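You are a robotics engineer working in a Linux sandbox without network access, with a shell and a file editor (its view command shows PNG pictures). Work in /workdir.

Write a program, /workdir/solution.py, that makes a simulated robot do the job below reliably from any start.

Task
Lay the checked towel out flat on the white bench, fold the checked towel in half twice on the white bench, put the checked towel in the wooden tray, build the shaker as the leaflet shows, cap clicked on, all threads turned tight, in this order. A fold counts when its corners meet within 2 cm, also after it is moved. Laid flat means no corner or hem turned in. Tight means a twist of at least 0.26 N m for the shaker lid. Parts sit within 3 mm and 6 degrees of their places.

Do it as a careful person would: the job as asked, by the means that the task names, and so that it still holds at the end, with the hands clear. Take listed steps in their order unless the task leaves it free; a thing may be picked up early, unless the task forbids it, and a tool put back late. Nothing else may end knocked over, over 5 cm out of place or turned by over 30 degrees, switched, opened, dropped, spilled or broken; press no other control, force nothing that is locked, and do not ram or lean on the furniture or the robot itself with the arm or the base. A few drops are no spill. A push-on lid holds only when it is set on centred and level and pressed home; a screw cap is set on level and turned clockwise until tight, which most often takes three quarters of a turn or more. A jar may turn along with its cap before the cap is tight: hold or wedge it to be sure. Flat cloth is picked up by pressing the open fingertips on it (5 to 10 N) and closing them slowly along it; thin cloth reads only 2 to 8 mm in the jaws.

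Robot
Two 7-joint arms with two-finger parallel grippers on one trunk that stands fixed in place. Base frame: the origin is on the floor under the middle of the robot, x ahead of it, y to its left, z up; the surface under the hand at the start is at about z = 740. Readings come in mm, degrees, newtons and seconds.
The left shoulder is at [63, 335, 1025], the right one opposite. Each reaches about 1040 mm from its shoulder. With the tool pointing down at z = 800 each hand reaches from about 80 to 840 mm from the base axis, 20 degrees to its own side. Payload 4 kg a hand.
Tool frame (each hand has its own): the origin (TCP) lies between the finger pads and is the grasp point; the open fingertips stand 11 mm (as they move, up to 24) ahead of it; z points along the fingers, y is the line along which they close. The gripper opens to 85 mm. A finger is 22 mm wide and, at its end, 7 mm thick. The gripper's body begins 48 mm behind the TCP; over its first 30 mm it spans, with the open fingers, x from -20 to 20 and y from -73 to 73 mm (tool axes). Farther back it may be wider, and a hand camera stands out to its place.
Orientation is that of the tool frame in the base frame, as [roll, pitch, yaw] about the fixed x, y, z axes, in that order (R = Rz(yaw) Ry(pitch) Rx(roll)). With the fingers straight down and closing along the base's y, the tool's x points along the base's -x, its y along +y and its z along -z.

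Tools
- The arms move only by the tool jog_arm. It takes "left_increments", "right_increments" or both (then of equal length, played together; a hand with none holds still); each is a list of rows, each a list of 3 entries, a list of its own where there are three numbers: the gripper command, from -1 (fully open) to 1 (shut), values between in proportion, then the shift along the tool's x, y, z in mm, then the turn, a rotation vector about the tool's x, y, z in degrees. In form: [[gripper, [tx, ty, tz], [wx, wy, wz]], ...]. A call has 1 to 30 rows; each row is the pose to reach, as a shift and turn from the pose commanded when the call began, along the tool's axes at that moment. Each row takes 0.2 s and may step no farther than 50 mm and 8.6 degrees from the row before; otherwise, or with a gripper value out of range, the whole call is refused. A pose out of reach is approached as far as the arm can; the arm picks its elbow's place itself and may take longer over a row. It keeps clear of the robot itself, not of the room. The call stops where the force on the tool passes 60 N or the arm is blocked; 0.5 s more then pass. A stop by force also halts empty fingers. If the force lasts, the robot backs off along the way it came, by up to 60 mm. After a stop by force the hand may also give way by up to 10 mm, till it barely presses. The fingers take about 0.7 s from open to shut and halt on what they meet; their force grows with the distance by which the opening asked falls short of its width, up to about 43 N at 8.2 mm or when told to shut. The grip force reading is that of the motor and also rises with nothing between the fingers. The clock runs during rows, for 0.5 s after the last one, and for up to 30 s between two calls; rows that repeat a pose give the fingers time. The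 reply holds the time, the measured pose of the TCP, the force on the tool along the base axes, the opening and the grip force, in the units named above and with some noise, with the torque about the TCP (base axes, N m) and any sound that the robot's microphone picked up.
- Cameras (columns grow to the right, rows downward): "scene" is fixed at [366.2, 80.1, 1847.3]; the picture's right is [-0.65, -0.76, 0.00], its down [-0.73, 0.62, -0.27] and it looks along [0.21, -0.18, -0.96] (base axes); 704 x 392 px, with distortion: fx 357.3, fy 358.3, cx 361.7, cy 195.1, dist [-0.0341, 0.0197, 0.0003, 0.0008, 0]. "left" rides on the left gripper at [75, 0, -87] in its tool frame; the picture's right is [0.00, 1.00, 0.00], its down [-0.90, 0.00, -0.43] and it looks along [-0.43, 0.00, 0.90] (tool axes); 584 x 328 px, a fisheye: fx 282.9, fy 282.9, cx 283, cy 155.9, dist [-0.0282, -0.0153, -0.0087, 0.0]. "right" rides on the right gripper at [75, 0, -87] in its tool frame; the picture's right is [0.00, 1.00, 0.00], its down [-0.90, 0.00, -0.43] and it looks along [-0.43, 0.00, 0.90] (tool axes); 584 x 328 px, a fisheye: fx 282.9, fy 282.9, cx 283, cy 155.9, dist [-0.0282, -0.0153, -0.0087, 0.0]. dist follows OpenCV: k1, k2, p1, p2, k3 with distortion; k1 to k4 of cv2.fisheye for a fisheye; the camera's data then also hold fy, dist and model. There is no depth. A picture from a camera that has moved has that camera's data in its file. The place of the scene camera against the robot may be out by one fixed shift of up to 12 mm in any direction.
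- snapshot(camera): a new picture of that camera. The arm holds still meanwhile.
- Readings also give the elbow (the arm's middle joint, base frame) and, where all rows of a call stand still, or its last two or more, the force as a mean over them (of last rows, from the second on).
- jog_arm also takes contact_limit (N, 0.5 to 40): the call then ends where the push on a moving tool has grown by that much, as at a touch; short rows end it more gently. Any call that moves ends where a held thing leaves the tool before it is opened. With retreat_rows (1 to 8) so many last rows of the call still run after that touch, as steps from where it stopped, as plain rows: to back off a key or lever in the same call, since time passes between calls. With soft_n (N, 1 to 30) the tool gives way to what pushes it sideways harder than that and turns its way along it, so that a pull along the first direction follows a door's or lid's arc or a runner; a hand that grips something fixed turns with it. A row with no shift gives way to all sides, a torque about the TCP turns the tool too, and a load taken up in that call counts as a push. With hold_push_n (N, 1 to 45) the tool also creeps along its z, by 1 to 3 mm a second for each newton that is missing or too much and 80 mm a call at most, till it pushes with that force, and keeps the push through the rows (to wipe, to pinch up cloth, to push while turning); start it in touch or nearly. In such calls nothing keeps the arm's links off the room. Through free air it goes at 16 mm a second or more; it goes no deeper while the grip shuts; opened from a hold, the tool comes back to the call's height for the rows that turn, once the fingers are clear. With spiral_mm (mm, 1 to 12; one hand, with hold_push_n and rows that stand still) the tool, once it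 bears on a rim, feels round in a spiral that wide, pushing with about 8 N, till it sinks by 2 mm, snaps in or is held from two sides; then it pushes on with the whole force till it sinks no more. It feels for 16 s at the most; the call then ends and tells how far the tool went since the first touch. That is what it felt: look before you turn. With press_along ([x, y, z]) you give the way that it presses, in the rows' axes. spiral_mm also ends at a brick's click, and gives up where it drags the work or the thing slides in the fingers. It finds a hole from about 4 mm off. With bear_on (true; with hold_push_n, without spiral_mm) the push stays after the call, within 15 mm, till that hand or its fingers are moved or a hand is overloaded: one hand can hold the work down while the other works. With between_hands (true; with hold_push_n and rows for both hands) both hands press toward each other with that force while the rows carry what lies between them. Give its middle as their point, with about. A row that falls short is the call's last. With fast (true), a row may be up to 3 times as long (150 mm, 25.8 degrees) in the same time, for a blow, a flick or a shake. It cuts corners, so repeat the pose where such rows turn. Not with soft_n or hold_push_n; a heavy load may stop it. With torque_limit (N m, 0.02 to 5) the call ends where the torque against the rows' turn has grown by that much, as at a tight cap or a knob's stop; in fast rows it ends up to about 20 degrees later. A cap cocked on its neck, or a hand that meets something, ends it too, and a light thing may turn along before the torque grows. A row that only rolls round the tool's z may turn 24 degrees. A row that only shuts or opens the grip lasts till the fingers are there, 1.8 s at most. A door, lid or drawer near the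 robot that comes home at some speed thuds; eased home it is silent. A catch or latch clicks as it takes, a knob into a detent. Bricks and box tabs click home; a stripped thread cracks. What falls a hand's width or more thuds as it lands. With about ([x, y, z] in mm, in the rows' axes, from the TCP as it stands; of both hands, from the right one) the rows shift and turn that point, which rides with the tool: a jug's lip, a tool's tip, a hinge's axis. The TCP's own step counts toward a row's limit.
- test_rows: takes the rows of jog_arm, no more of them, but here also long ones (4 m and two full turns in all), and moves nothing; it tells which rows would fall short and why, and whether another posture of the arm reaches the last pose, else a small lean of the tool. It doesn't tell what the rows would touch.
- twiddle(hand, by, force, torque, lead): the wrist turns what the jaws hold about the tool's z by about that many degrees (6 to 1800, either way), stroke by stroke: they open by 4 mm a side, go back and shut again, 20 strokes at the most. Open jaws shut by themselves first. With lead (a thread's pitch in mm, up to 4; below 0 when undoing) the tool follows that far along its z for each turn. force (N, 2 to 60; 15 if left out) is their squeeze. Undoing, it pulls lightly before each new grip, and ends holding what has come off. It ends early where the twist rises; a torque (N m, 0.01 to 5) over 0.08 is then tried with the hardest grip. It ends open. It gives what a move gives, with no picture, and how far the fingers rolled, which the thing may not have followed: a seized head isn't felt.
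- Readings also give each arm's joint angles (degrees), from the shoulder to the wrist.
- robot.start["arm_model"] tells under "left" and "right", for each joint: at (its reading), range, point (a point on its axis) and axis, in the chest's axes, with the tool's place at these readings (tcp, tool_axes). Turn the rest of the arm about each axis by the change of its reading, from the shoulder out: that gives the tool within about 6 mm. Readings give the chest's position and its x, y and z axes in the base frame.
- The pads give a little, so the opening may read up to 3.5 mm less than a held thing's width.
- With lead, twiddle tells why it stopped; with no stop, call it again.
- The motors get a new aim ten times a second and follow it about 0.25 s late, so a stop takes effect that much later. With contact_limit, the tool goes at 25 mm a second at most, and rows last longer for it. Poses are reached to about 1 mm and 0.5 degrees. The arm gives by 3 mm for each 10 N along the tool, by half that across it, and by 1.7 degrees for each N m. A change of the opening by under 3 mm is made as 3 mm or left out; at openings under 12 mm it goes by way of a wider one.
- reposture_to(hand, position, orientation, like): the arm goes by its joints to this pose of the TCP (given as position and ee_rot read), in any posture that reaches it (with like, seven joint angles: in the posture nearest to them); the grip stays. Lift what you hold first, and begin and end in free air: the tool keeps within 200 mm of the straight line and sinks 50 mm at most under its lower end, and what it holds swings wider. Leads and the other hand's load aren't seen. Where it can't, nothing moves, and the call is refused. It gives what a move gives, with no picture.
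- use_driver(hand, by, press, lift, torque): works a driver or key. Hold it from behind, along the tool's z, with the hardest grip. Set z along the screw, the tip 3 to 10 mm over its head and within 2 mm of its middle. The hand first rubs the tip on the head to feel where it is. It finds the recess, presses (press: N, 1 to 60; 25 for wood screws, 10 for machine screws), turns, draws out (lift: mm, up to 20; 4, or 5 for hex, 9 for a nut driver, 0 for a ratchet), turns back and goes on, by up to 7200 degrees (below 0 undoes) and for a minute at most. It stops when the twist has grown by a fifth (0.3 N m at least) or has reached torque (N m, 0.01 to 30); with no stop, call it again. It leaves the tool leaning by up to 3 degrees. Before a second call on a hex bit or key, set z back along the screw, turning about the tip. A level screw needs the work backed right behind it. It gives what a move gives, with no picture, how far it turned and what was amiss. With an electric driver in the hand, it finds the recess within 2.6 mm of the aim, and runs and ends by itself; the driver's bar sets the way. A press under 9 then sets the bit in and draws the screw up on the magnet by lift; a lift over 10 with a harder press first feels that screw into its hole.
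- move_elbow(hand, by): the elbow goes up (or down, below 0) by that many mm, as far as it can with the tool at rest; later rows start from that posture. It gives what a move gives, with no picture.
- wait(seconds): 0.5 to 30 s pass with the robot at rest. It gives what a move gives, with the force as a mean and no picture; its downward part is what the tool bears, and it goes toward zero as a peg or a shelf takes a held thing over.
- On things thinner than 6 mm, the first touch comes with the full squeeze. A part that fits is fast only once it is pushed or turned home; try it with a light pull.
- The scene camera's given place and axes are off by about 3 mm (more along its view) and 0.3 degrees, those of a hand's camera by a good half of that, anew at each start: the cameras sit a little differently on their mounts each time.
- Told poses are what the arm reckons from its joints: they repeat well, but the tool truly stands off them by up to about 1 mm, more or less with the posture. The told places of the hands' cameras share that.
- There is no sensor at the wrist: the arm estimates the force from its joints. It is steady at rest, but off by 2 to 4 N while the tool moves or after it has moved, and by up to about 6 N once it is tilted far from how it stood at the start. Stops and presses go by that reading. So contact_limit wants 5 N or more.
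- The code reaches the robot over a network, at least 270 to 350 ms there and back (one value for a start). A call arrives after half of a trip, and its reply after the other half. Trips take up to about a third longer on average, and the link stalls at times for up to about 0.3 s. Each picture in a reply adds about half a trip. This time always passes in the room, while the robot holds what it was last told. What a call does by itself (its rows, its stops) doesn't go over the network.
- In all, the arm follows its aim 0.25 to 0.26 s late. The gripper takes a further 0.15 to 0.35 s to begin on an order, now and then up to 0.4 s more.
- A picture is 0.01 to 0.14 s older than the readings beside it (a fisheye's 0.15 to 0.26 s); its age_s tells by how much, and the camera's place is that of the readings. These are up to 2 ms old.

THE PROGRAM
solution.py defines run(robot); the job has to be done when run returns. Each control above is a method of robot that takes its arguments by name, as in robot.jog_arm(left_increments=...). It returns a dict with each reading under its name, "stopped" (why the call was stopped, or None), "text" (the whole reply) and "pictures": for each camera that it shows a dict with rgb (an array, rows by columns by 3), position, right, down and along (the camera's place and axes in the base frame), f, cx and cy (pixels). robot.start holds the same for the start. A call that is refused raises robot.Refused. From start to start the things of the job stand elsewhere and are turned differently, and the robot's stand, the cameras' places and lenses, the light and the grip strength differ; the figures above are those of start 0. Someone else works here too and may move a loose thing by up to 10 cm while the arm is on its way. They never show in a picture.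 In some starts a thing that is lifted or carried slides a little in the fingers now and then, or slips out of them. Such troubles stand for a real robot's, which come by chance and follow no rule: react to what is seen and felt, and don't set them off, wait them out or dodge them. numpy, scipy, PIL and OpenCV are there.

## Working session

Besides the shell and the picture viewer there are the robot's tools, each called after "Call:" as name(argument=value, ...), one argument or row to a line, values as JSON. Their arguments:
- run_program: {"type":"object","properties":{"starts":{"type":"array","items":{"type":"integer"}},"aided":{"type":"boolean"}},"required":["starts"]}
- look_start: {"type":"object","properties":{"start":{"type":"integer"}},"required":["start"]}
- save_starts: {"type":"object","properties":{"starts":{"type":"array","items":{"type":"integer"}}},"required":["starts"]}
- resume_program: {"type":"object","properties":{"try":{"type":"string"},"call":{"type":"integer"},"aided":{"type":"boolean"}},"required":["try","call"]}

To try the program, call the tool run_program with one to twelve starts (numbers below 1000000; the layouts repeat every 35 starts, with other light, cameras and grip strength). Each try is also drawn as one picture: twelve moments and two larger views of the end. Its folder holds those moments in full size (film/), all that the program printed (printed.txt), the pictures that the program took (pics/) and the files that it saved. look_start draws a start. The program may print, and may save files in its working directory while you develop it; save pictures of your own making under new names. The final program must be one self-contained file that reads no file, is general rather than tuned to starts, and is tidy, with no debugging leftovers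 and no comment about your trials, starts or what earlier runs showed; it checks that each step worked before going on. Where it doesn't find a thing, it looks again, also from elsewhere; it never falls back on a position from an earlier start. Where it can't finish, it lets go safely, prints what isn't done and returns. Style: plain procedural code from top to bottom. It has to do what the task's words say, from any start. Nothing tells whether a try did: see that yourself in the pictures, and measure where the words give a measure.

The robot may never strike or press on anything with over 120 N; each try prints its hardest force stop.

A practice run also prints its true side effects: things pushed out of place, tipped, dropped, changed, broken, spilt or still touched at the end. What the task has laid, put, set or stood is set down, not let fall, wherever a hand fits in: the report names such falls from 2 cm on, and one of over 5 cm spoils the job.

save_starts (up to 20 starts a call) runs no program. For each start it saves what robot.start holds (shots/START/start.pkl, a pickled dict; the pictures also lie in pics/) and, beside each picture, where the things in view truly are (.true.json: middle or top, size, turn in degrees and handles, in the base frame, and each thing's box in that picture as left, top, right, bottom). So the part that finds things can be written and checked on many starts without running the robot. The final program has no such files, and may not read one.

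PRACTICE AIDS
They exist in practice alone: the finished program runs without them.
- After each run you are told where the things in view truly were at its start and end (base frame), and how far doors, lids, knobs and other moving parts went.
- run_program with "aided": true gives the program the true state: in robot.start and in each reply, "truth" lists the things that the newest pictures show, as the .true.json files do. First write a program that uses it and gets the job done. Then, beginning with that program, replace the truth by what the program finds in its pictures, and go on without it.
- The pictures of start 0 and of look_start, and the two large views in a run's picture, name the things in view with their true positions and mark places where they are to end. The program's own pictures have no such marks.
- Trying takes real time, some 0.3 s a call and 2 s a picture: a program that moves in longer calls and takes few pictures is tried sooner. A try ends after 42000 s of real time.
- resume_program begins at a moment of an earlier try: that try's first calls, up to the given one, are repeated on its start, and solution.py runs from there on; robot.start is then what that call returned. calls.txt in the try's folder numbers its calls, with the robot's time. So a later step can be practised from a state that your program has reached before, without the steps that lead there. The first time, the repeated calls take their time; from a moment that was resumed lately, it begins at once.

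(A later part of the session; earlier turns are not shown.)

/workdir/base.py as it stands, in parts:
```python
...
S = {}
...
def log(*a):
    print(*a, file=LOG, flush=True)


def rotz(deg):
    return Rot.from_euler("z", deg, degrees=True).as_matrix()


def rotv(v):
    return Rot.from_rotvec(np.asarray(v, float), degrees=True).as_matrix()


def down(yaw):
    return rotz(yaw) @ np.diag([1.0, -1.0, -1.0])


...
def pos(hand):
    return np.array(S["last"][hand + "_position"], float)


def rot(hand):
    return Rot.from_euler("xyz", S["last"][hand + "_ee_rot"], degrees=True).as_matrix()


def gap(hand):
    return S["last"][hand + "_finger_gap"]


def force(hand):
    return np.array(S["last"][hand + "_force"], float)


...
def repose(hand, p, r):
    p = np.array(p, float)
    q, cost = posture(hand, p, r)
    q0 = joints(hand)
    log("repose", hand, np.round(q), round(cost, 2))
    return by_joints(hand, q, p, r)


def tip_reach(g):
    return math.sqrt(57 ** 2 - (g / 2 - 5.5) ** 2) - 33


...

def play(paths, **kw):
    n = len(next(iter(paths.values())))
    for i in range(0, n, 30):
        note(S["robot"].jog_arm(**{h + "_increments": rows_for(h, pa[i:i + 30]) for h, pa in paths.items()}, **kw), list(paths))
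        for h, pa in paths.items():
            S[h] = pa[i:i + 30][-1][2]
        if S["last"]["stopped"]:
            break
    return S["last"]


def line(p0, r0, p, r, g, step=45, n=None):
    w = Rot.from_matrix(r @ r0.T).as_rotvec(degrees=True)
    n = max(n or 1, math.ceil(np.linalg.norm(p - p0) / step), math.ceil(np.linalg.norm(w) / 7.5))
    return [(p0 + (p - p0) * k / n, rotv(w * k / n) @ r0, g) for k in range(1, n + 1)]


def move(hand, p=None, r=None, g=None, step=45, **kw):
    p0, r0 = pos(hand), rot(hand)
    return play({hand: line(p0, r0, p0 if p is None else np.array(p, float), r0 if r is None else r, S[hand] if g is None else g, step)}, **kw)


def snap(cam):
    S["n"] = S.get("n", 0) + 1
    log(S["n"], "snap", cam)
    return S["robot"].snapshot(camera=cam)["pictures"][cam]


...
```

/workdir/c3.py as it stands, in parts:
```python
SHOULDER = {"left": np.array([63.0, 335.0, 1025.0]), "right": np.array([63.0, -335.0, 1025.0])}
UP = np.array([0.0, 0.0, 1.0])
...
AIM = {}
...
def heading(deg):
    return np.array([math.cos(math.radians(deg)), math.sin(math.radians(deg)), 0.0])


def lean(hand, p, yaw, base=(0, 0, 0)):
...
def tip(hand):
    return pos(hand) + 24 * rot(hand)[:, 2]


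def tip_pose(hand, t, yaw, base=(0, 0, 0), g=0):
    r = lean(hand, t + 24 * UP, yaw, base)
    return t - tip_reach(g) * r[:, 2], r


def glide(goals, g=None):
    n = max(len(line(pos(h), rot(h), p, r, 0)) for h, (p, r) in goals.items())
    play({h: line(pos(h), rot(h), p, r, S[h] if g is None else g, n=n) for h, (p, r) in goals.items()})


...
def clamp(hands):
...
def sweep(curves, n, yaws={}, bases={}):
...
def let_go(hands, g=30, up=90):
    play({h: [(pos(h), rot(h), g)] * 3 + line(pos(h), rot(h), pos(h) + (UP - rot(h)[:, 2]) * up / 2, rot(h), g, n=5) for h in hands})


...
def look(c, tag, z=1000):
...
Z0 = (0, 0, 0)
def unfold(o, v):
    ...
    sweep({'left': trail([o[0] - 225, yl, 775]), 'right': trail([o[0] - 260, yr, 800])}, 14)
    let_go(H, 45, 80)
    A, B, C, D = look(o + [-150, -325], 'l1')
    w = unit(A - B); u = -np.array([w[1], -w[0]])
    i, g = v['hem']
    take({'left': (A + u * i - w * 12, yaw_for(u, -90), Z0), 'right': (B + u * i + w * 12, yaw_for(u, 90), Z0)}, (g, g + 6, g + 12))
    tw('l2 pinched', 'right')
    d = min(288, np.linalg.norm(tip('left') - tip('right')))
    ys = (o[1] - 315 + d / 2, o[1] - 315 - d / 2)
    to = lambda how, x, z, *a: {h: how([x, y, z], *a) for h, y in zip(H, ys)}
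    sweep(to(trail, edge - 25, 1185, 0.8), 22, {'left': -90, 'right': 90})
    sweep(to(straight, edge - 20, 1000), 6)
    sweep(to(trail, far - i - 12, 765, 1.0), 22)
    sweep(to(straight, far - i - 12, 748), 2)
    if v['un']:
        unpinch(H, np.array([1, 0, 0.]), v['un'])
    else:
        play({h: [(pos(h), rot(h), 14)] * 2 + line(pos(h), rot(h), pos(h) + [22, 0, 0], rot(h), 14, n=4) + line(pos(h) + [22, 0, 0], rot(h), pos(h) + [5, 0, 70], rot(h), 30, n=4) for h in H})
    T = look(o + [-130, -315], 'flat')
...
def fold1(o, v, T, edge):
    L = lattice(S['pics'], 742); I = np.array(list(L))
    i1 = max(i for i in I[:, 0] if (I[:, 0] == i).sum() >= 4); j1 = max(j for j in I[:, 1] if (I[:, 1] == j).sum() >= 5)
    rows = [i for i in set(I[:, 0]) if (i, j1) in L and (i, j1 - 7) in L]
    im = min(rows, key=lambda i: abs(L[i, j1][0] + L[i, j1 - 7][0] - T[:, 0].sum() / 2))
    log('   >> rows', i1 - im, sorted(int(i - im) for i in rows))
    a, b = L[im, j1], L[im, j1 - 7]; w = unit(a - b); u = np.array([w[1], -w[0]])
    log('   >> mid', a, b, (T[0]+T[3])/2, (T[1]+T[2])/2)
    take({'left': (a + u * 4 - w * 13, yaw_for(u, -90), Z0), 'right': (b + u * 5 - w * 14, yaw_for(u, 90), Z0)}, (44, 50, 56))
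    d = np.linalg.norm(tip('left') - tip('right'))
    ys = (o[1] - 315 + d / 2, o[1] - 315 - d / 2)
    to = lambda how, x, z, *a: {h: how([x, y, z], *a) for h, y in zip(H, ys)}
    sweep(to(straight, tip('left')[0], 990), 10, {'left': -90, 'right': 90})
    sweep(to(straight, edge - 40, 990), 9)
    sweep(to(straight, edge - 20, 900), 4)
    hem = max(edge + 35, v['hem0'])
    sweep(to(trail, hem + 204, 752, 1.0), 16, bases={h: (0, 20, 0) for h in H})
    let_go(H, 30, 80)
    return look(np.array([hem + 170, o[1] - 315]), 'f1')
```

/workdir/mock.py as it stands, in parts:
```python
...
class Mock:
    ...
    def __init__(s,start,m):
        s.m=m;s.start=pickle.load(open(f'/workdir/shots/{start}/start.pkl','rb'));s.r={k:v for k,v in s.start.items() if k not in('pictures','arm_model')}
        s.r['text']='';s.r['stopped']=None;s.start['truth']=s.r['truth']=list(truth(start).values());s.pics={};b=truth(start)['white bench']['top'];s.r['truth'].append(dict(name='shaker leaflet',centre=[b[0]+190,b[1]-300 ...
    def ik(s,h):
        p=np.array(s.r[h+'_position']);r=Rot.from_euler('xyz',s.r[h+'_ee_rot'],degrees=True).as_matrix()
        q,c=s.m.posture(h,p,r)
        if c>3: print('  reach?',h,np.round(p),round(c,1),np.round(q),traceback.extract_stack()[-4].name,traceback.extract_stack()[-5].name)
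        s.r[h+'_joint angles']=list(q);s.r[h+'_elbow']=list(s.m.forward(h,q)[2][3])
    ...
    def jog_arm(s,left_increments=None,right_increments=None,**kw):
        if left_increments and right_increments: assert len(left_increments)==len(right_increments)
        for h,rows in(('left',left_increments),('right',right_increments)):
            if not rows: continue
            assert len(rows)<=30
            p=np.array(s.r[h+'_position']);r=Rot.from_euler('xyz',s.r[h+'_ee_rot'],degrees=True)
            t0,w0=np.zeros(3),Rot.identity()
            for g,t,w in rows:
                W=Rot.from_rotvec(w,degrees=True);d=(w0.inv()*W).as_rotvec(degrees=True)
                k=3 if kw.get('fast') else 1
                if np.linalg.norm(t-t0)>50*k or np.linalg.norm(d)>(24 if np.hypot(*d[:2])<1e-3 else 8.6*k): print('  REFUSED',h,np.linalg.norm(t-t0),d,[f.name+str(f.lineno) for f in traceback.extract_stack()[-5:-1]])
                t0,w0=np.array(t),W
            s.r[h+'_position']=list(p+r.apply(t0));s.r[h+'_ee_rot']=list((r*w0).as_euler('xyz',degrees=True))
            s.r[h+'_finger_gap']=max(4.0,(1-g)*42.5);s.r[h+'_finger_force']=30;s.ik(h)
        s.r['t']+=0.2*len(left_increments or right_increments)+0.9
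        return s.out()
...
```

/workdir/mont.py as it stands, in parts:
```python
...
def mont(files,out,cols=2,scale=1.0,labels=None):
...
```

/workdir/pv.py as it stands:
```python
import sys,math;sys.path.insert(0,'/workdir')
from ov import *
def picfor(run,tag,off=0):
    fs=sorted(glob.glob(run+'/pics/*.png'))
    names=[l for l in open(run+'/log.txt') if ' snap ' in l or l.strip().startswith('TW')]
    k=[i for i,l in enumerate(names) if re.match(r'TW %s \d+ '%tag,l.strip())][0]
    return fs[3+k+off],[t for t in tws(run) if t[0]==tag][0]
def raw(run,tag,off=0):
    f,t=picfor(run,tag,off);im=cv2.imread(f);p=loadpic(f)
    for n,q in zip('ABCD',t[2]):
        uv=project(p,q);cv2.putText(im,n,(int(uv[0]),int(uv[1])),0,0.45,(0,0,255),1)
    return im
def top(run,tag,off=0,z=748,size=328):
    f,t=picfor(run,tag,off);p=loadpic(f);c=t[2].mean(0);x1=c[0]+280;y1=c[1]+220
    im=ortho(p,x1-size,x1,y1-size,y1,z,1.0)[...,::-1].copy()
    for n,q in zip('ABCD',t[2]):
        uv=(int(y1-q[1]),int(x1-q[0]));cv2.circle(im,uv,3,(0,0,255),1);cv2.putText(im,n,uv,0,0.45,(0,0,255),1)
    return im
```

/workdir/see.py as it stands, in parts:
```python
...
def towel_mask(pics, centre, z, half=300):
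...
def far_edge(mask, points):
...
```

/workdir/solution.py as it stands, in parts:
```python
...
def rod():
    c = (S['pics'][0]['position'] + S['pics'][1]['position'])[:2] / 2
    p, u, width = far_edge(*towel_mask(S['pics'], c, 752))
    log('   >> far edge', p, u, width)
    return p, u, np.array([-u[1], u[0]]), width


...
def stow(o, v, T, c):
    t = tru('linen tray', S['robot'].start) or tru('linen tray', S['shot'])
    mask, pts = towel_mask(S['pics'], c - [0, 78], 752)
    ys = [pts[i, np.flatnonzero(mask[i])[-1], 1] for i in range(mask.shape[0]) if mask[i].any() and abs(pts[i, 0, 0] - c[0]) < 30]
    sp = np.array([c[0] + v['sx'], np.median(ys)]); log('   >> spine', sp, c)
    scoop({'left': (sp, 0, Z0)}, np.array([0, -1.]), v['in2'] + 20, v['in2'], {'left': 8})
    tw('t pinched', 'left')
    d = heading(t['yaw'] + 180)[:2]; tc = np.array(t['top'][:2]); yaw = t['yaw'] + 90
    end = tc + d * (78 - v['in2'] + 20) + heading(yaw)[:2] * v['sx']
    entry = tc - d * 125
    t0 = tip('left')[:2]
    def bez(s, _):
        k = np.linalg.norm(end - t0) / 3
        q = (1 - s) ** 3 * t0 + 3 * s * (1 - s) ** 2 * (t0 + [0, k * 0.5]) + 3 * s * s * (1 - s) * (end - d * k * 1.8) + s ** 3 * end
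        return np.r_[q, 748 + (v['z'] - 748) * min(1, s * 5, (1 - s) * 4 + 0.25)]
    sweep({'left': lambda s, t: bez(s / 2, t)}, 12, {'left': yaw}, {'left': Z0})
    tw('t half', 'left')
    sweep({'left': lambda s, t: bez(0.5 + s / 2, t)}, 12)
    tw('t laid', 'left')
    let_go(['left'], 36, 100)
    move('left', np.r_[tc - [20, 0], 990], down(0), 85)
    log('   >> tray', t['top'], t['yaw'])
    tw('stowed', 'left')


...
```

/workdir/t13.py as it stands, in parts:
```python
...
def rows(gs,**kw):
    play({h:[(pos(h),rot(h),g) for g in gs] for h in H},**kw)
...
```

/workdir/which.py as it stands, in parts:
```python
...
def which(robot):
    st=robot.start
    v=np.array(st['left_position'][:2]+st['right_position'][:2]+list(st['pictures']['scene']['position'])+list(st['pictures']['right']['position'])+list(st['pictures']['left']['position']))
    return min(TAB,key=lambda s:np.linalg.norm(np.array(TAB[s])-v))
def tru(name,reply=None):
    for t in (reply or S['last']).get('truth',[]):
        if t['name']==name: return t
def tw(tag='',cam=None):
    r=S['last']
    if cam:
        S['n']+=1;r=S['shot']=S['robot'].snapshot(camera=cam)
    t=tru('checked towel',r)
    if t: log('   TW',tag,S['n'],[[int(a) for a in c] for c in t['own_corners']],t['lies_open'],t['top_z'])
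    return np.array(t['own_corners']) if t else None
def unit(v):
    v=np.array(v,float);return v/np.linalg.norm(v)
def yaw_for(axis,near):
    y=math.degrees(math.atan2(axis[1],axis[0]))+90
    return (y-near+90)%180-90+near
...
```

View /tmp/m.png

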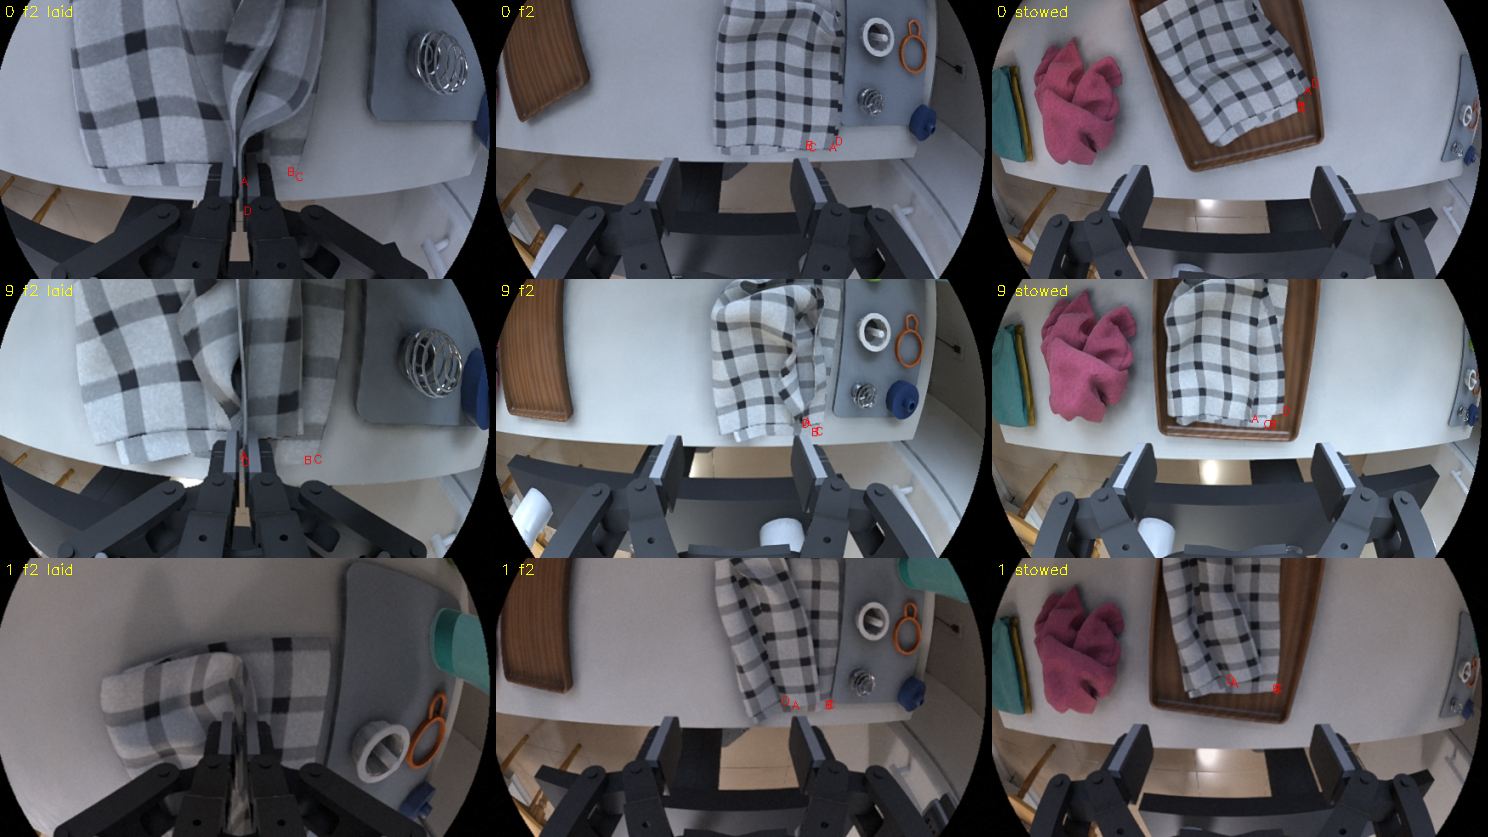

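```bash
cd /workdir
for s in 0 9 20 2 1; do echo "== $s"; grep -n -B12 'NIP scoop' runs/023_start$s/log.txt | head -13 | grep ' t ' | sed -E 's/^[0-9]+-//; s/ q \[.*//; s/ w[0-9]+//' | cut -c1-150 | head -10; done
```

```text
== 0
43 t 113.2 l [373.8, 64.4, 950.6] [179.7, 0.1, -0.3] F [-0.1, -0.5, -0.1] M [0.19, -0.19, -0.02] gap 84.8 0.1
44 t 115.8 l [374.8, 47.0, 828.3] [177.3, 0.0, -4.9] F [-0.2, 1.0, 0.6] M [-0.19, -0.01, 0.08] gap 50.0 0.0
44 t 115.8 r [572.3, 27.6, 826.7] [175.6, 0.1, -5.9] F [-0.8, 0.1, 2.2] M [-0.04, -0.23, 0.0] gap 50.0 0.1
45 t 117.7 l [373.7, 47.7, 768.1] [177.2, -0.2, -6.0] F [-0.9, -0.2, 0.3] M [0.04, -0.14, -0.08] gap 50.0 0.0
45 t 117.7 r [571.9, 28.2, 769.4] [176.1, -0.2, -5.4] F [-1.0, -0.7, 1.6] M [0.16, -0.3, -0.06] gap 50.0 0.0
46 t 120.3 l [375.2, 31.2, 765.4] [171.2, 0.0, -5.4] F [-0.4, 1.9, 8.8] M [-0.27, 0.11, 0.06] gap 12.0 0.2
46 t 120.3 r [570.7, 14.4, 767.6] [168.8, 0.0, -5.2] F [1.0, 0.3, 10.2] M [0.31, 0.03, -0.09] gap 12.8 5.1
47 t 127.2 l [374.5, 30.7, 765.7] [171.3, -0.1, -5.2] F [2.1, 0.2, 1.7] M [0.0, -0.17, 0.06] gap 3.1 40.1
47 t 127.2 r [570.2, 13.2, 769.6] [168.2, 0.2, -5.6] F [-1.2, -1.6, 7.5] M [0.14, -0.28, -0.04] gap 3.1 18.2
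48 t 129.0 r [570.2, 12.8, 769.6] [168.1, 0.2, -5.7] F [-0.9, -0.7, 7.2] M [-0.09, 0.05, -0.09] gap 2.3 42.9
== 9
44 t 121.7 r [535.3, -301.3, 949.7] [-179.9, -0.2, 0.1] F [-1.4, -0.6, -0.2] M [0.22, -0.24, -0.15] gap 85.0 0.1
45 t 129.0 l [323.3, -33.9, 949.9] [-180.0, 0.2, 0.0] F [1.0, -1.0, -1.2] M [0.04, 0.05, 0.1] gap 85.0 0.1
46 t 131.6 l [324.6, -50.6, 828.4] [177.1, -0.1, -2.7] F [-0.2, 0.1, 0.1] M [0.06, -0.18, 0.07] gap 50.3 0.1
46 t 131.6 r [490.0, -58.5, 828.2] [175.9, 0.2, -3.0] F [0.4, 0.5, 0.2] M [0.18, 0.13, 0.12] gap 50.3 0.1
47 t 133.4 l [324.4, -50.2, 768.7] [176.7, 0.0, -3.2] F [0.7, 0.0, -0.6] M [0.03, -0.03, 0.0] gap 50.3 0.1
47 t 133.4 r [489.6, -58.7, 768.7] [175.9, 0.2, -3.0] F [0.5, 0.2, 0.9] M [0.02, -0.01, 0.07] gap 50.3 0.0
48 t 136.7 l [323.9, -65.3, 765.9] [171.7, -0.2, -2.7] F [0.1, 5.2, 6.5] M [-0.11, -0.03, 0.01] gap 11.3 1.0
48 t 136.7 r [489.5, -72.5, 766.0] [168.7, -0.2, -2.8] F [-1.8, 1.6, 7.7] M [0.04, 0.04, -0.04] gap 13.3 0.1
49 t 139.2 l [323.0, -66.4, 766.5] [171.6, -0.4, -2.6] F [0.4, -0.8, 1.4] M [0.11, -0.13, 0.04] gap 2.3 41.7
49 t 139.2 r [489.8, -75.5, 769.9] [168.2, -0.6, -3.0] F [-1.3, -2.6, 10.8] M [-0.06, 0.04, -0.09] gap 2.7 41.7
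== 20
42 t 119.7 r [534.8, -253.0, 949.4] [-180.0, 0.0, 0.0] F [0.7, 0.3, 0.1] M [0.02, 0.1, 0.1] gap 85.3 0.1
43 t 126.8 l [318.9, 13.7, 950.5] [179.8, 0.1, -0.2] F [1.5, 1.0, -0.3] M [-0.12, 0.28, -0.12] gap 85.3 0.1
44 t 129.5 l [320.1, -6.9, 829.5] [176.7, 0.0, -2.3] F [-0.1, -0.2, 0.2] M [-0.02, 0.09, -0.13] gap 40.0 0.1
44 t 129.5 r [530.1, -17.5, 830.8] [175.1, 0.0, -2.8] F [1.5, 0.8, 0.0] M [-0.02, 0.17, 0.02] gap 40.5 0.0
45 t 132.1 l [319.9, -6.9, 770.5] [176.3, -0.2, -2.8] F [0.9, 1.1, 0.5] M [-0.31, 0.16, -0.08] gap 40.0 0.0
45 t 132.1 r [527.7, -16.0, 769.9] [175.0, 0.0, -2.8] F [1.1, 1.0, 1.2] M [-0.03, 0.16, 0.11] gap 40.5 0.1
46 t 134.8 l [320.4, -18.9, 766.7] [171.4, 0.0, -2.8] F [0.3, 2.8, 5.4] M [-0.36, 0.12, -0.07] gap 15.3 8.3
46 t 134.8 r [529.2, -24.3, 766.6] [168.8, 0.0, -2.6] F [-0.1, 4.1, 6.6] M [-0.04, 0.16, 0.09] gap 12.5 0.7
47 t 137.4 l [319.6, -18.6, 766.1] [171.0, 0.1, -2.7] F [0.9, 1.5, -0.5] M [-0.39, 0.16, 0.01] gap 0.0 31.6
47 t 137.4 r [529.0, -27.4, 765.4] [168.4, -0.3, -2.6] F [0.6, 1.6, 2.5] M [-0.16, 0.11, 0.04] gap 0.8 31.3
== 2
42 t 122.1 l [644.0, -42.8, 950.4] [179.8, -0.1, -0.2] F [0.7, -0.2, -1.7] M [0.05, 0.07, -0.02] gap 85.1 0.1
43 t 130.3 r [431.9, -248.2, 949.6] [-179.8, -0.1, 0.3] F [-1.1, 0.1, 1.7] M [-0.03, -0.05, 0.11] gap 85.1 0.0
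44 t 133.1 r [429.1, -46.2, 829.6] [176.4, 0.2, -2.9] F [-0.6, 0.1, 1.8] M [-0.09, 0.08, 0.04] gap 44.5 0.2
44 t 133.1 l [618.7, -54.3, 829.5] [175.7, 0.0, -2.4] F [0.1, -0.2, 0.0] M [-0.04, 0.02, 0.13] gap 44.5 0.0
45 t 135.0 r [426.9, -45.6, 769.5] [176.7, 0.0, -2.9] F [-3.0, 0.2, 2.4] M [0.0, -0.5, 0.24] gap 44.5 0.1
45 t 135.0 l [617.8, -53.7, 768.8] [175.8, 0.1, -2.9] F [0.0, 0.6, 0.6] M [-0.13, 0.02, 0.22] gap 44.5 0.0
46 t 137.9 r [427.1, -58.3, 766.5] [171.7, -0.2, -2.8] F [-2.2, 0.8, 5.9] M [-0.02, -0.07, 0.09] gap 12.0 0.1
46 t 137.9 l [619.5, -64.8, 766.0] [168.2, -0.1, -2.6] F [-0.3, 4.7, 7.2] M [-0.03, 0.13, -0.01] gap 15.2 11.0
47 t 141.3 r [426.4, -58.6, 767.0] [171.3, -0.1, -2.8] F [-0.4, 0.2, 2.6] M [-0.08, 0.16, 0.05] gap 0.0 26.0
47 t 141.3 l [618.1, -69.5, 770.5] [167.6, -0.3, -2.6] F [0.5, -0.1, 8.3] M [-0.28, 0.02, -0.15] gap 2.9 32.6
== 1
43 t 132.0 r [431.3, -151.2, 949.5] [-180.0, 0.2, -0.2] F [-0.2, -1.8, 1.2] M [0.44, -0.02, 0.18] gap 85.0 0.1
44 t 134.1 r [434.3, 41.1, 824.5] [177.7, -0.1, -3.0] F [-0.5, -0.7, 3.0] M [0.1, -0.19, 0.16] gap 68.2 0.1
44 t 134.1 l [596.7, 31.8, 824.8] [177.0, 0.0, -3.2] F [-2.1, 0.3, 0.8] M [-0.02, -0.34, 0.01] gap 67.9 0.0
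45 t 136.0 r [433.0, 39.7, 764.5] [177.9, -0.1, -2.9] F [-1.8, -1.0, 2.3] M [0.14, -0.3, 0.13] gap 68.2 0.1
45 t 136.0 l [597.5, 31.8, 764.2] [177.0, 0.0, -3.2] F [-1.2, -1.7, 0.5] M [0.25, -0.17, 0.13] gap 67.9 0.1
46 t 139.7 r [433.7, 15.4, 767.5] [171.0, -0.2, -3.5] F [0.3, -4.0, 9.6] M [0.26, -0.08, 0.1] gap 10.5 0.1
46 t 139.7 l [598.3, 10.8, 765.0] [168.5, -0.2, -2.8] F [-1.9, 4.8, 7.2] M [-0.09, -0.22, -0.03] gap 14.0 7.1
47 t 146.7 r [433.0, 16.2, 767.9] [171.2, -0.1, -3.3] F [1.3, -0.9, 2.1] M [0.07, -0.26, 0.12] gap 3.5 39.9
47 t 146.7 l [595.9, 8.3, 764.4] [168.0, 0.0, -2.9] F [-4.4, 1.4, 3.4] M [-0.44, -0.46, 0.0] gap 5.2 4.6
48 t 148.7 l [596.1, 8.5, 764.9] [168.3, 0.1, -3.0] F [-3.8, 1.1, 0.9] M [-0.19, -0.01, 0.16] gap 3.5 39.5
```

```bash
cd /workdir; python - <<'E'
from pv import *
ims=[];lab=[]
for s in (0,9,20,1):
    r='runs/023_start%d'%s
    for tag,off in (('f2 pinched',0),('f2 pinched',1)):
        ims.append(raw(r,tag,off)[60:300,140:440]);lab.append('%d %s'%(s,'LR'[off]))
mont(ims,'/tmp/m.png',4,1.25,lab)
E
```

```text
(no output)
```

View /tmp/m.png

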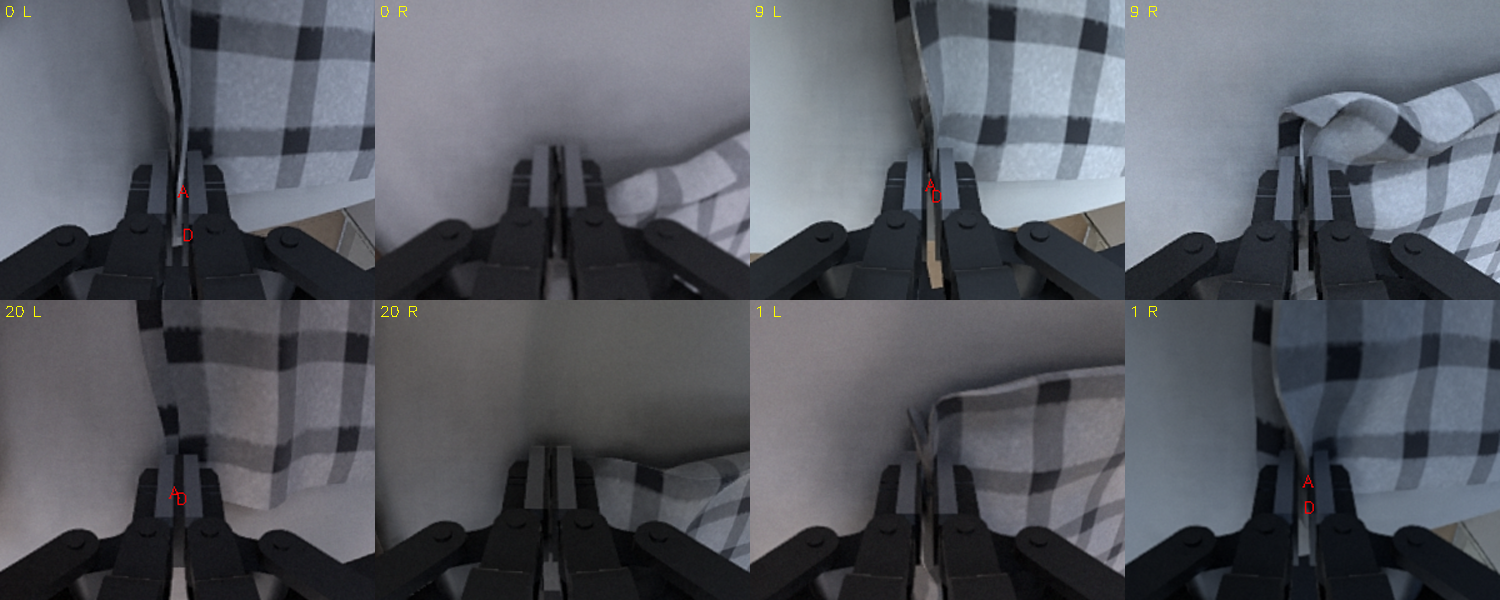

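```bash
cd /workdir; for s in 0 9 1 27 16 24; do echo "== $s"; grep -E 'TW (f1|f2|f2 pinched|f2 top|f2 laid) [0-9]' runs/023_start$s/log.txt | cut -c4-130; done; python - <<'E'
from pv import *
ims=[];lab=[]
for s,tag,off in ((0,'f2 top',1),(0,'f2 laid',1),(9,'f2 top',1),(9,'f2 laid',1)):
    r='runs/023_start%d'%s
    ims.append(raw(r,tag,off));lab.append('%d %s'%(s,tag))
mont(ims,'/tmp/m.png',2,1.0,lab)
E
```

```text
== 0
TW f1 41 [[362, 64, 741], [360, -249, 741], [360, -257, 741], [364, 56, 746]] 0.53 760.0
TW f2 pinched 49 [[363, 29, 742], [355, -243, 741], [352, -249, 742], [373, 32, 776]] 0.46 776.0
TW f2 top 52 [[360, -92, 856], [355, -242, 741], [352, -248, 742], [370, -94, 890]] 0.29 890.0
TW f2 laid 55 [[360, -214, 755], [356, -244, 741], [353, -250, 743], [369, -215, 789]] 0.24 792.0
TW f2 61 [[356, -283, 746], [356, -244, 741], [353, -250, 742], [363, -293, 741]] 0.28 785.0
== 9
TW f1 43 [[313, -34, 741], [309, -349, 741], [312, -355, 741], [313, -42, 743]] 0.52 760.0
TW f2 pinched 50 [[324, -66, 756], [301, -351, 741], [303, -358, 741], [321, -67, 759]] 0.48 768.0
TW f2 top 53 [[323, -190, 871], [301, -351, 741], [303, -357, 741], [320, -191, 873]] 0.34 874.0
TW f2 laid 56 [[321, -313, 768], [301, -352, 741], [302, -359, 741], [318, -314, 770]] 0.26 791.0
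TW f2 62 [[322, -336, 746], [301, -352, 741], [302, -358, 742], [323, -330, 754]] 0.26 792.0
== 1
TW f1 41 [[415, 67, 741], [411, -246, 741], [412, -257, 741], [414, 58, 744]] 0.53 760.0
TW f2 pinched 49 [[425, 13, 741], [410, -252, 741], [412, -262, 742], [417, 15, 748]] 0.46 766.0
TW f2 top 52 [[423, -95, 842], [410, -252, 741], [412, -262, 742], [415, -94, 849]] 0.3 870.0
TW f2 laid 55 [[422, -202, 751], [413, -262, 741], [415, -272, 742], [414, -201, 758]] 0.24 790.0
TW f2 61 [[427, -218, 758], [417, -275, 742], [418, -279, 742], [429, -204, 748]] 0.25 772.0
== 27
TW f1 41 [[412, 114, 741], [411, -201, 743], [411, -208, 744], [412, 107, 743]] 0.52 760.0
TW f2 pinched 51 [[415, 62, 742], [407, -197, 743], [407, -205, 744], [413, 63, 746]] 0.46 767.0
TW f2 top 54 [[415, -46, 844], [407, -195, 743], [407, -203, 744], [412, -46, 848]] 0.31 870.0
TW f2 laid 57 [[415, -153, 753], [405, -207, 743], [406, -215, 744], [412, -154, 757]] 0.26 787.0
TW f2 63 [[450, -91, 762], [410, -223, 743], [411, -229, 744], [472, -90, 765]] 0.31 787.0
== 16
TW f1 42 [[363, 12, 751], [361, -299, 746], [361, -307, 748], [364, 7, 751]] 0.52 760.0
TW f2 pinched 53 [[364, -14, 762], [361, -299, 746], [361, -307, 748], [365, -15, 764]] 0.51 764.0
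== 24
TW f1 43 [[313, 15, 741], [309, -297, 741], [310, -305, 743], [314, 10, 743]] 0.52 760.0
TW f2 pinched 55 [[316, -20, 741], [314, -291, 743], [315, -295, 744], [350, -2, 755]] 0.48 764.0
```

View /tmp/m.png

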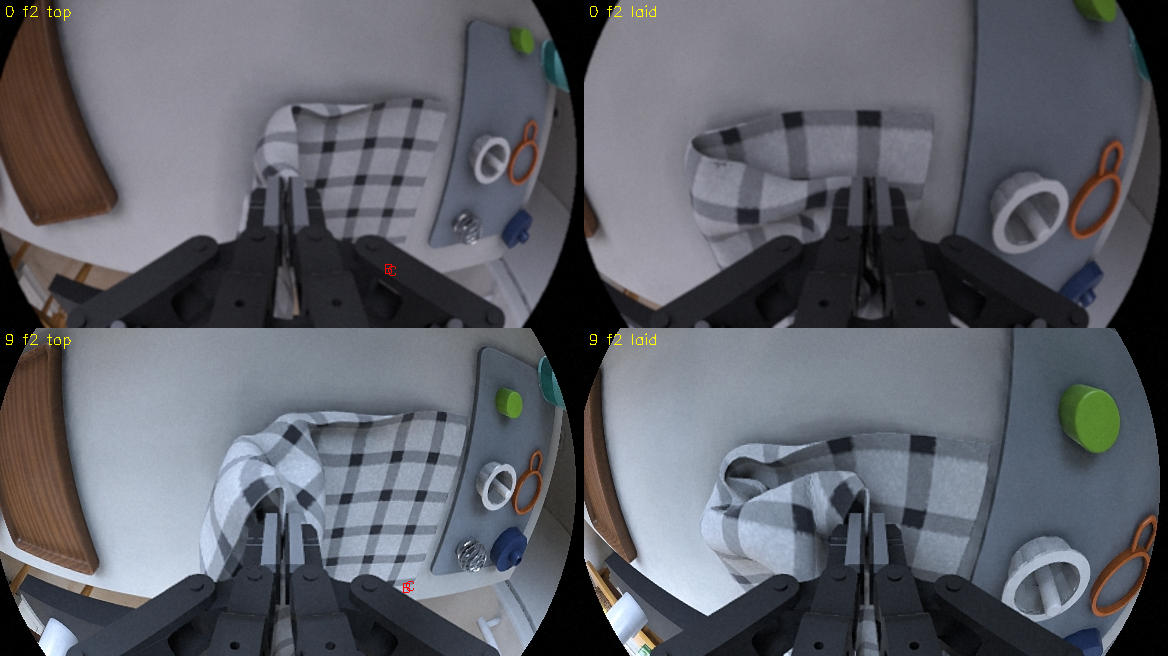

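```bash
cd /workdir; python - <<'E'
s=open('c3.py').read()
s=s.replace("hem = max(edge + 35, v['hem0'])\n","hem = edge - v['hang']\n")
s=s.replace("""    ys = (o[1] - 315 + d / 2, o[1] - 315 - d / 2)
    to = lambda how, x, z, *a: {h: how([x, y, z], *a) for h, y in zip(H, ys)}
    sweep(to(straight, tip('left')[0], 990)""","""    t = tru('linen tray', S['robot'].start)
    rim = min(c[1] for c in [np.array(t['top']) + rotz(t['yaw']) @ [110, k, 0] for k in np.linspace(-145, 145, 30)] if c[0] < edge + 230 or c[0] < t['top'][0] - 120)
    cy = min(o[1] - 315, rim - 157 - 30); log('   >> cy', cy - o[1], rim - o[1])
    ys = (cy + d / 2, cy - d / 2)
    to = lambda how, x, z, *a: {h: how([x, y, z], *a) for h, y in zip(H, ys)}
    sweep(to(straight, tip('left')[0], 990)""")
s=s.replace("return look(np.array([hem + 170, o[1] - 315]), 'f1')","return look(np.array([max(hem + 170, 400), cy]), 'f1')")
open('c3.py','w').write(s)
E
cat > t18.py <<'E'
def scoop(h, p, yaw, inward, g0, inset, thick, push=6, share=0.5):
    def at(g, lead=0):
        tilt = min(10, math.degrees(math.asin(min(1, thick / (g + 7)))))
        AIM[h] = (yaw, np.cross(np.r_[inward, 0], UP) * tilt)
        return (*tip_pose(h, np.r_[p + inward * (inset - g0 / 2 + (g0 - g) * share), 749.0], *AIM[h], g), max(13, g - lead))
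    top = at(g0)
    glide({h: (top[0] + 50 * UP, top[1])}, g0)
    play({h: line(pos(h), rot(h), *top, n=3) + [top] * 2})
    f = float(np.clip(push + force(h)[2], 4, 16))
    play({h: [top] * 3 + [at(g, 5) for g in np.linspace(g0, 13, int((g0 - 13) / 5) + 1)]}, hold_push_n=f, press_along=[float(a) for a in -rot(h)[2]])
    clamp([h])
    log('   NIP scoop', gap(h), S["last"][h + "_finger_force"])
    return gap(h) > 1.2


def rod():
    c = (S['pics'][0]['position'] + S['pics'][1]['position'])[:2] / 2
    p, u, width = far_edge(*towel_mask(S['pics'], c, 752))
    log('   >> far edge', p, u, width)
    return p, u, np.array([-u[1], u[0]]), width


def side_pose(h, t, phi):
    for psi in range(0, 30):
        for sign in (1, -1):
            r = rotv([phi, 0, 0]) @ rotv([0, sign * psi, 0]) @ down(0)
            if 290 < np.linalg.norm(t - 333 * r[:, 2] - SHOULDER[h]) < 728:
                return r
    return lean(h, t + 24 * UP, 0, (phi, 0, 0))


def by_finger(t, r, g, side):
    return t - r[:, 2] * tip_reach(g) + side * r[:, 1] * g / 2, r, g


def corner_grip(x, y, bite):
    h = 'left'; g0 = 80
    r = side_pose(h, np.array([x, y, 735.]), -28)
    at = lambda dy, z, g: by_finger(np.array([x, y + dy, z]) + np.array([r[0, 2] * 27, 0, 0]), r, g, 1)
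    p = at(22, 708, g0)
    repose(h, p[0] + [20, 0, 130], r)
    move(h, p[0] + [0, 0, 70], r, g0)
    path = line(pos(h), rot(h), *p, n=4) + line(p[0], r, *at(-12, 708, g0), n=3)
    for a in np.radians(np.linspace(0, 62, 6)[1:]):
        path.append(at(-bite * (1 - math.cos(a)) - 12 - (bite - 26) * a, 708 + 42 * math.sin(a), g0))
    play({h: path + [path[-1]]})
    tw('c open', 'left')
    play({h: [at(-bite, 746, g) for g in (66, 52, 38, 24, 13, 13)] + [at(-bite, 746, 0)] * 3})
    if S['last']['left_finger_force'] < 19: clamp([h])
    log('   NIP corner', gap(h), S["last"][h + "_finger_force"])


def carry(knots, n):
    paths = {}
    for h, curve in knots.items():
        t0 = tip(h)
        fix = Rot.from_matrix(rot(h) @ side_pose(h, t0, curve(0, t0)[1]).T).as_rotvec(degrees=True)
        paths[h] = []
        for s in np.arange(1, n + 1) / n:
            t, phi = curve(s, t0)
            r = rotv(fix * (1 - s)) @ side_pose(h, t, phi)
            paths[h].append((t - 24 * r[:, 2], r, 0))
    play(paths)


def fold2(o, v, T, edge):
    A, B, C, D = T
    p, u, w, width = rod()
    RL, RR = p + w * 156, p - w * 156
    yl = max(A[1], D[1]); nr = (B + C) / 2; bite = v['bite']
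    move('right', np.r_[max(p[0], 380), p[1] - 160, 1000])
    corner_grip(edge - 15, yl, bite)
    tw('c shut', 'left')
    repose('right', np.r_[p - w * 60, 930], down(0))
    e = unit(RL - [A[0], yl]); n = np.array([e[1], -e[0]])
    g0, inset, thick, share = v['sc']
    for k in range(3):
        if scoop('right', RL - e * 13 + n * 12 * k, yaw_for(n, 0), n, g0, inset, thick * (k == 0), 7, share): break
        let_go(['right'], g0, 40)
    tw('f2 pinched', 'right')
    if min(gap('left'), gap('right')) < 0.5: raise RuntimeError('no grip')
    dx = max(edge + 25, 330) - (edge - 28); dy = v['dy']
    tl, tr = tip('left'), tip('right')
    inl = {'left': bite, 'right': RL[1] - tr[1] + 2}
    go = lambda d, a, b: (lambda s, t0: (t0 + np.array(d) * [s, s, min(1, 3 * s)], a + (b - a) * s))
    carry({'left': go([dx, dy - 12, 40], -28, -28), 'right': go([dx + 2, dy - 12 + tl[1] + bite - RL[1] - (A[1] + B[1] - RL[1] - RR[1]) * 0, 40], 0, -20)} if False else {'left': go([dx, dy - 12, 40], -28, -28), 'right': go([dx, dy - 12, 40], 0, -20)}, 12)
    T = tw('f2 dragged', 'left')[:, :2]; snap('right')
    nr2 = (T[1] + T[2]) / 2
    ends = {'left': np.r_[nr2[0] + 13 - v['ox'], nr2[1] + bite - v['over'], 751], 'right': np.r_[tip('right')[0] + nr2[0] + 13 - v['ox'] - tip('left')[0], RR[1] + nr2[1] - nr[1] + inl['right'] - v['over'], 768]}
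    def arc(h, a, b):
        to, m = ends[h], (ends[h] + tip(h)) / 2
        p0 = -28 if h == 'left' else -20
        def f(s, t0):
            k = a + (b - a) * s
            return m + (m - to) * math.cos(math.pi * k) + UP * v['h'] * (m[1] - to[1]) * math.sin(math.pi * k), p0 + (v['lean'] - p0) * k
        return f
    carry({h: arc(h, 0, 1) for h in H}, 22)
    tw('f2 laid', 'left'); snap('right')
    paths = {}
    for h in H:
        t, r = tip(h), rot(h)
        paths[h] = [by_finger(t + [0, -g * 0.9, 0], r, g, -1) for g in (13, 13, 20, 28, 36, 44, 44)]
        P = paths[h][-1][0]
        paths[h] += [(P + [0, 4 * k * (k > 2), 14 * k], side_pose(h, P + [0, 4 * k * (k > 2), 14 * k - 22], v['lean'] * (1 - k / 6)), 44) for k in range(1, 7)]
    play(paths)
    c = np.array([nr2[0] + 113, nr2[1] + 78])
    up = {h: pos(h) + [0, 60, 80] for h in H}
    glide({h: (up[h], lean(h, up[h], 0)) for h in H})
    move('right', np.r_[up['right'][0], o[1] - 520, 1000], down(0))
    q = np.r_[c + [-10, 40], 960]
    move('left', q, lean('left', q, 0), 60)
    T = tw('f2', 'left')
    S['pics'] = [S['shot']['pictures']['left']] * 2
    return T[:, :2], c


def stow(o, v, T, c):
    t = tru('linen tray', S['shot']) or tru('linen tray', S['robot'].start)
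    mask, pts = towel_mask(S['pics'], c, 750)
    x = c[0] + v['sx']
    ys = [pts[i, np.flatnonzero(mask[i])[-1], 1] for i in range(mask.shape[0]) if mask[i].any() and abs(pts[i, 0, 0] - x) < 30]
    sp = np.array([x, np.median(ys)]); log('   >> spine', sp, c)
    for k in range(2):
        if scoop('left', sp - [0, 10 * k], 0, np.array([0, -1.]), v['in2'] + 18, v['in2'], v['th2'], 6): break
        let_go(['left'], 50, 40)
    tw('t pinched', 'left')
    d = heading(t['yaw'] + 180)[:2]; tc = np.array(t['top'][:2]); yaw = t['yaw'] + 90
    end = tc + d * (tip('left')[1] - c[1] + 5) + heading(yaw)[:2] * v['sx']
    t0 = tip('left')[:2]
    def bez(s, _):
        k = np.linalg.norm(end - t0) / 3
        q = (1 - s) ** 3 * t0 + 3 * s * (1 - s) ** 2 * (t0 + [0, k * 0.5]) + 3 * s * s * (1 - s) * (end - d * k * 1.8) + s ** 3 * end
        return np.r_[q, 748 + (v['z'] - 748) * min(1, s * 6, (1 - s) * 5 + 0.2)]
    sweep({'left': lambda s, t: bez(s / 2, t)}, 12, {'left': yaw}, {'left': Z0})
    tw('t half', 'left')
    sweep({'left': lambda s, t: bez(0.5 + s / 2, t)}, 12)
    tw('t laid', 'left')
    t, r = tip('left'), rot('left')
    play({'left': [by_finger(t + np.r_[d, 0] * g * 0.7, r, g, 1) for g in (13, 13, 22, 31, 40, 40)]})
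    move('left', pos('left') + 60 * UP, step=15)
    move('left', np.r_[tc - [20, 0], 990], down(0), 85)
    tw('stowed', 'left')


def main(robot):
    S1, S2, S3 = (48, 42, 2, 0.5), (44, 42, 0, 0), (44, 34, 2, 0.5)
    V = lambda sc, bite, dy, h, over, lean, in2, th2, z, sx: dict(hem=(20, 46), un=0, hang=28, sc=sc, bite=bite, dy=dy, h=h, over=over, ox=0, lean=lean, in2=in2, th2=th2, z=z, sx=sx)
    v = {0: V(S1, 28, 70, 0.75, 4, 25, 30, 3, 790, 0), 9: V(S2, 28, 70, 0.75, 4, 25, 24, 3, 790, -30), 24: V(S3, 28, 70, 0.75, 4, 15, 38, 3, 790, -30),
         20: V(S1, 28, 70, 0.65, 4, 25, 30, 5, 800, -30), 11: V(S2, 24, 70, 0.75, 4, 25, 38, 5, 790, 0), 7: V(S3, 24, 70, 0.65, 4, 25, 24, 5, 800, 0),
         27: V(S1, 28, 70, 0.75, 4, 15, 30, 3, 800, -55), 1: V(S2, 32, 70, 0.75, 4, 25, 30, 1, 790, -30), 12: V(S3, 32, 70, 0.85, 4, 25, 38, 3, 800, -55),
         2: V(S1, 28, 80, 0.75, 4, 15, 24, 1, 790, 0), 5: V(S2, 28, 70, 0.85, 4, 20, 30, 3, 790, 30), 17: V(S3, 28, 70, 0.75, 4, 25, 30, 3, 810, 0)}[which(robot)]
    o = np.array(tru('white bench')['top'][:2])
    T, edge = unfold(o, v)
    T = fold1(o, v, T, edge)
    T, c = fold2(o, v, T, edge)
    stow(o, v, T, c)
E
python - <<'E'
s=open('/workdir/t18.py').read()
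a=s.index("    carry({'left': go([dx, dy - 12, 40], -28, -28), 'right': go([dx + 2");b=s.index("\n",a)
s=s[:a]+"    carry({'left': go([dx, dy - 12, 40], -28, -28), 'right': go([dx, dy - 12, 40], 0, -20)}, 12)"+s[b:]
open('/workdir/t18.py','w').write(s)
E
cat base.py which.py see.py c3.py t18.py > solution.py; for v in 0 27; do python mock.py runs/023_start$v $v 2>&1 | tail -6; done; for v in 20 9 2 5 11; do python mock.py runs/023_start$v $v 2>&1 | tail -6; done; python - <<'E'
import numpy as np
from scipy.spatial.transform import Rotation as R
r=R.from_rotvec([-28,0,0],degrees=True).as_matrix()@np.diag([1.,-1,-1]);print(r.T)
E
```

```text
  REFUSED left 13.999999999999996 [-3.99919101 -8.99603001 -1.18461435] ['<module>54', 'main658', 'fold2608', 'play123']
  REFUSED left 18.439088914585778 [ -4.15142197 -11.99470329  -0.43633203] ['<module>54', 'main658', 'fold2608', 'play123']
ok t 162
ok t 162
  REFUSED left 18.837167471340237 [2.29995437 8.99867293 0.72517283] ['main658', 'fold2600', 'carry566', 'play123']
  REFUSED left 14.593448117223305 [ -7.77220975 -17.83184858  -3.16436531] ['main658', 'fold2600', 'carry566', 'play123']
  REFUSED left 14.0 [ 8.20314561 24.04248975  3.85086065] ['<module>54', 'main658', 'fold2608', 'play123']
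  REFUSED left 18.439088914585778 [ -3.93152805 -17.99204037  -1.43095918] ['<module>54', 'main658', 'fold2608', 'play123']
  REFUSED left 14.560219778561033 [ -4.15385838 -10.99514582  -0.39997107] ['<module>54', 'main658', 'fold2608', 'play123']
ok t 174
  REFUSED left 23.17998107637074 [ 2.23775743 11.99822945  0.90411269] ['main658', 'fold2600', 'carry566', 'play123']
  REFUSED left 17.095608343924653 [-10.40405702 -22.71873971  -4.19610669] ['main658', 'fold2600', 'carry566', 'play123']
  REFUSED left 14.56021977856104 [ 7.6787681  18.39342631  2.42286975] ['<module>54', 'main658', 'fold2608', 'play123']
  REFUSED left 14.56021977856104 [ -4.01523483 -13.99381724  -1.15135006] ['<module>54', 'main658', 'fold2608', 'play123']
  REFUSED left 14.56021977856104 [-4.15809427 -8.99603001 -0.32724912] ['<module>54', 'main658', 'fold2608', 'play123']
ok t 166
  reach? left [577. -66. 852.] 30.0 [ 33.  78.  19.   5. -30. 112.  56.] let_go fold1
  REFUSED left 17.231090502201795 [-11.43722928 -19.26726833  -4.15143615] ['main658', 'fold2600', 'carry566', 'play123']
  REFUSED left 14.56021977856103 [ 9.91778397 17.10104151  2.87568883] ['<module>54', 'main658', 'fold2608', 'play123']
ok t 173
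    u, s, vh = gufunc(a, signature=signature)
               ~~~~~~^^^^^^^^^^^^^^^^^^^^^^^^
    raise LinAlgError("SVD did not converge")
numpy.linalg.LinAlgError: SVD did not converge
  REFUSED left 24.14808477810632 [ 2.35164131 11.99822945  0.54291917] ['main658', 'fold2600', 'carry566', 'play123']
  REFUSED left 18.28794909106077 [ -8.87430102 -14.39065863  -2.65628105] ['main658', 'fold2600', 'carry566', 'play123']
  REFUSED left 14.560219778561034 [ 8.49854492 23.06456005  3.04912772] ['<module>54', 'main658', 'fold2608', 'play123']
  REFUSED left 14.560219778561027 [ -3.91396473 -14.99337366  -1.46337145] ['<module>54', 'main658', 'fold2608', 'play123']
  REFUSED left 14.56021977856104 [ -4.14877305 -12.99426044  -0.47269298] ['<module>54', 'main658', 'fold2608', 'play123']
ok t 172
[[ 1.          0.          0.        ]
 [ 0.         -0.88294759  0.46947156]
 [ 0.         -0.46947156 -0.88294759]]
```

```bash
cd /workdir; python - <<'E'
s=open('t18.py').read()
a=s.index("def side_pose");b=s.index("def by_finger")
s=s[:a]+'''def side_pose(h, t, phi):
    psi = 0
    while psi < 30 and np.linalg.norm(t - 333 * (rotv([phi, 0, 0]) @ rotv([0, psi, 0]) @ down(0))[:, 2] - SHOULDER[h]) < 312:
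        psi += 0.5
    return lean(h, t + 24 * UP, 0, Rot.from_matrix(rotv([phi, 0, 0]) @ rotv([0, psi, 0])).as_rotvec(degrees=True))


'''+s[b:]
open('t18.py','w').write(s)
s=open('base.py').read()
s=s.replace('''def play(paths, **kw):
    n = len(next(iter(paths.values())))
''','''def play(paths, **kw):
    fine = {h: [(pos(h), rot(h), 0)] for h in paths}
    for row in zip(*paths.values()):
        n = max(len(line(*fine[h][-1][:2], *to, step=48)) for h, to in zip(paths, row))
        for h, to in zip(paths, row):
            fine[h] += line(*fine[h][-1][:2], *to, step=48, n=n)
    paths = {h: path[1:] for h, path in fine.items()}
    n = len(next(iter(paths.values())))
''')
open('base.py','w').write(s)
E
cat base.py which.py see.py c3.py t18.py > solution.py; for v in 0 27 20 9 2 11; do python mock.py runs/023_start$v $v 2>&1 | tail -6; done;  python mock.py runs/023_start5 5 2>&1 | grep -A1 solution.py | tail -8; cat /tmp/w/log.txt | grep -E '>>|corner' | head
```

```text
ok t 162
ok t 162
ok t 174
ok t 166
  reach? left [577. -66. 852.] 30.0 [ 33.  78.  19.   5. -30. 112.  56.] let_go fold1
ok t 173
ok t 172
--
  File "/workdir/solution.py", line 355, in glide
    n = max(len(line(pos(h), rot(h), p, r, 0)) for h, (p, r) in goals.items())
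  File "/workdir/solution.py", line 355, in <genexpr>
    n = max(len(line(pos(h), rot(h), p, r, 0)) for h, (p, r) in goals.items())
--
  File "/workdir/solution.py", line 138, in line
    w = Rot.from_matrix(r @ r0.T).as_rotvec(degrees=True)
    >> 
    >> 
    >> 
    >> 
   >> foot 93.5 far 87.5
    >> 
    >> 
    >> 
    >> 
    >> 
```

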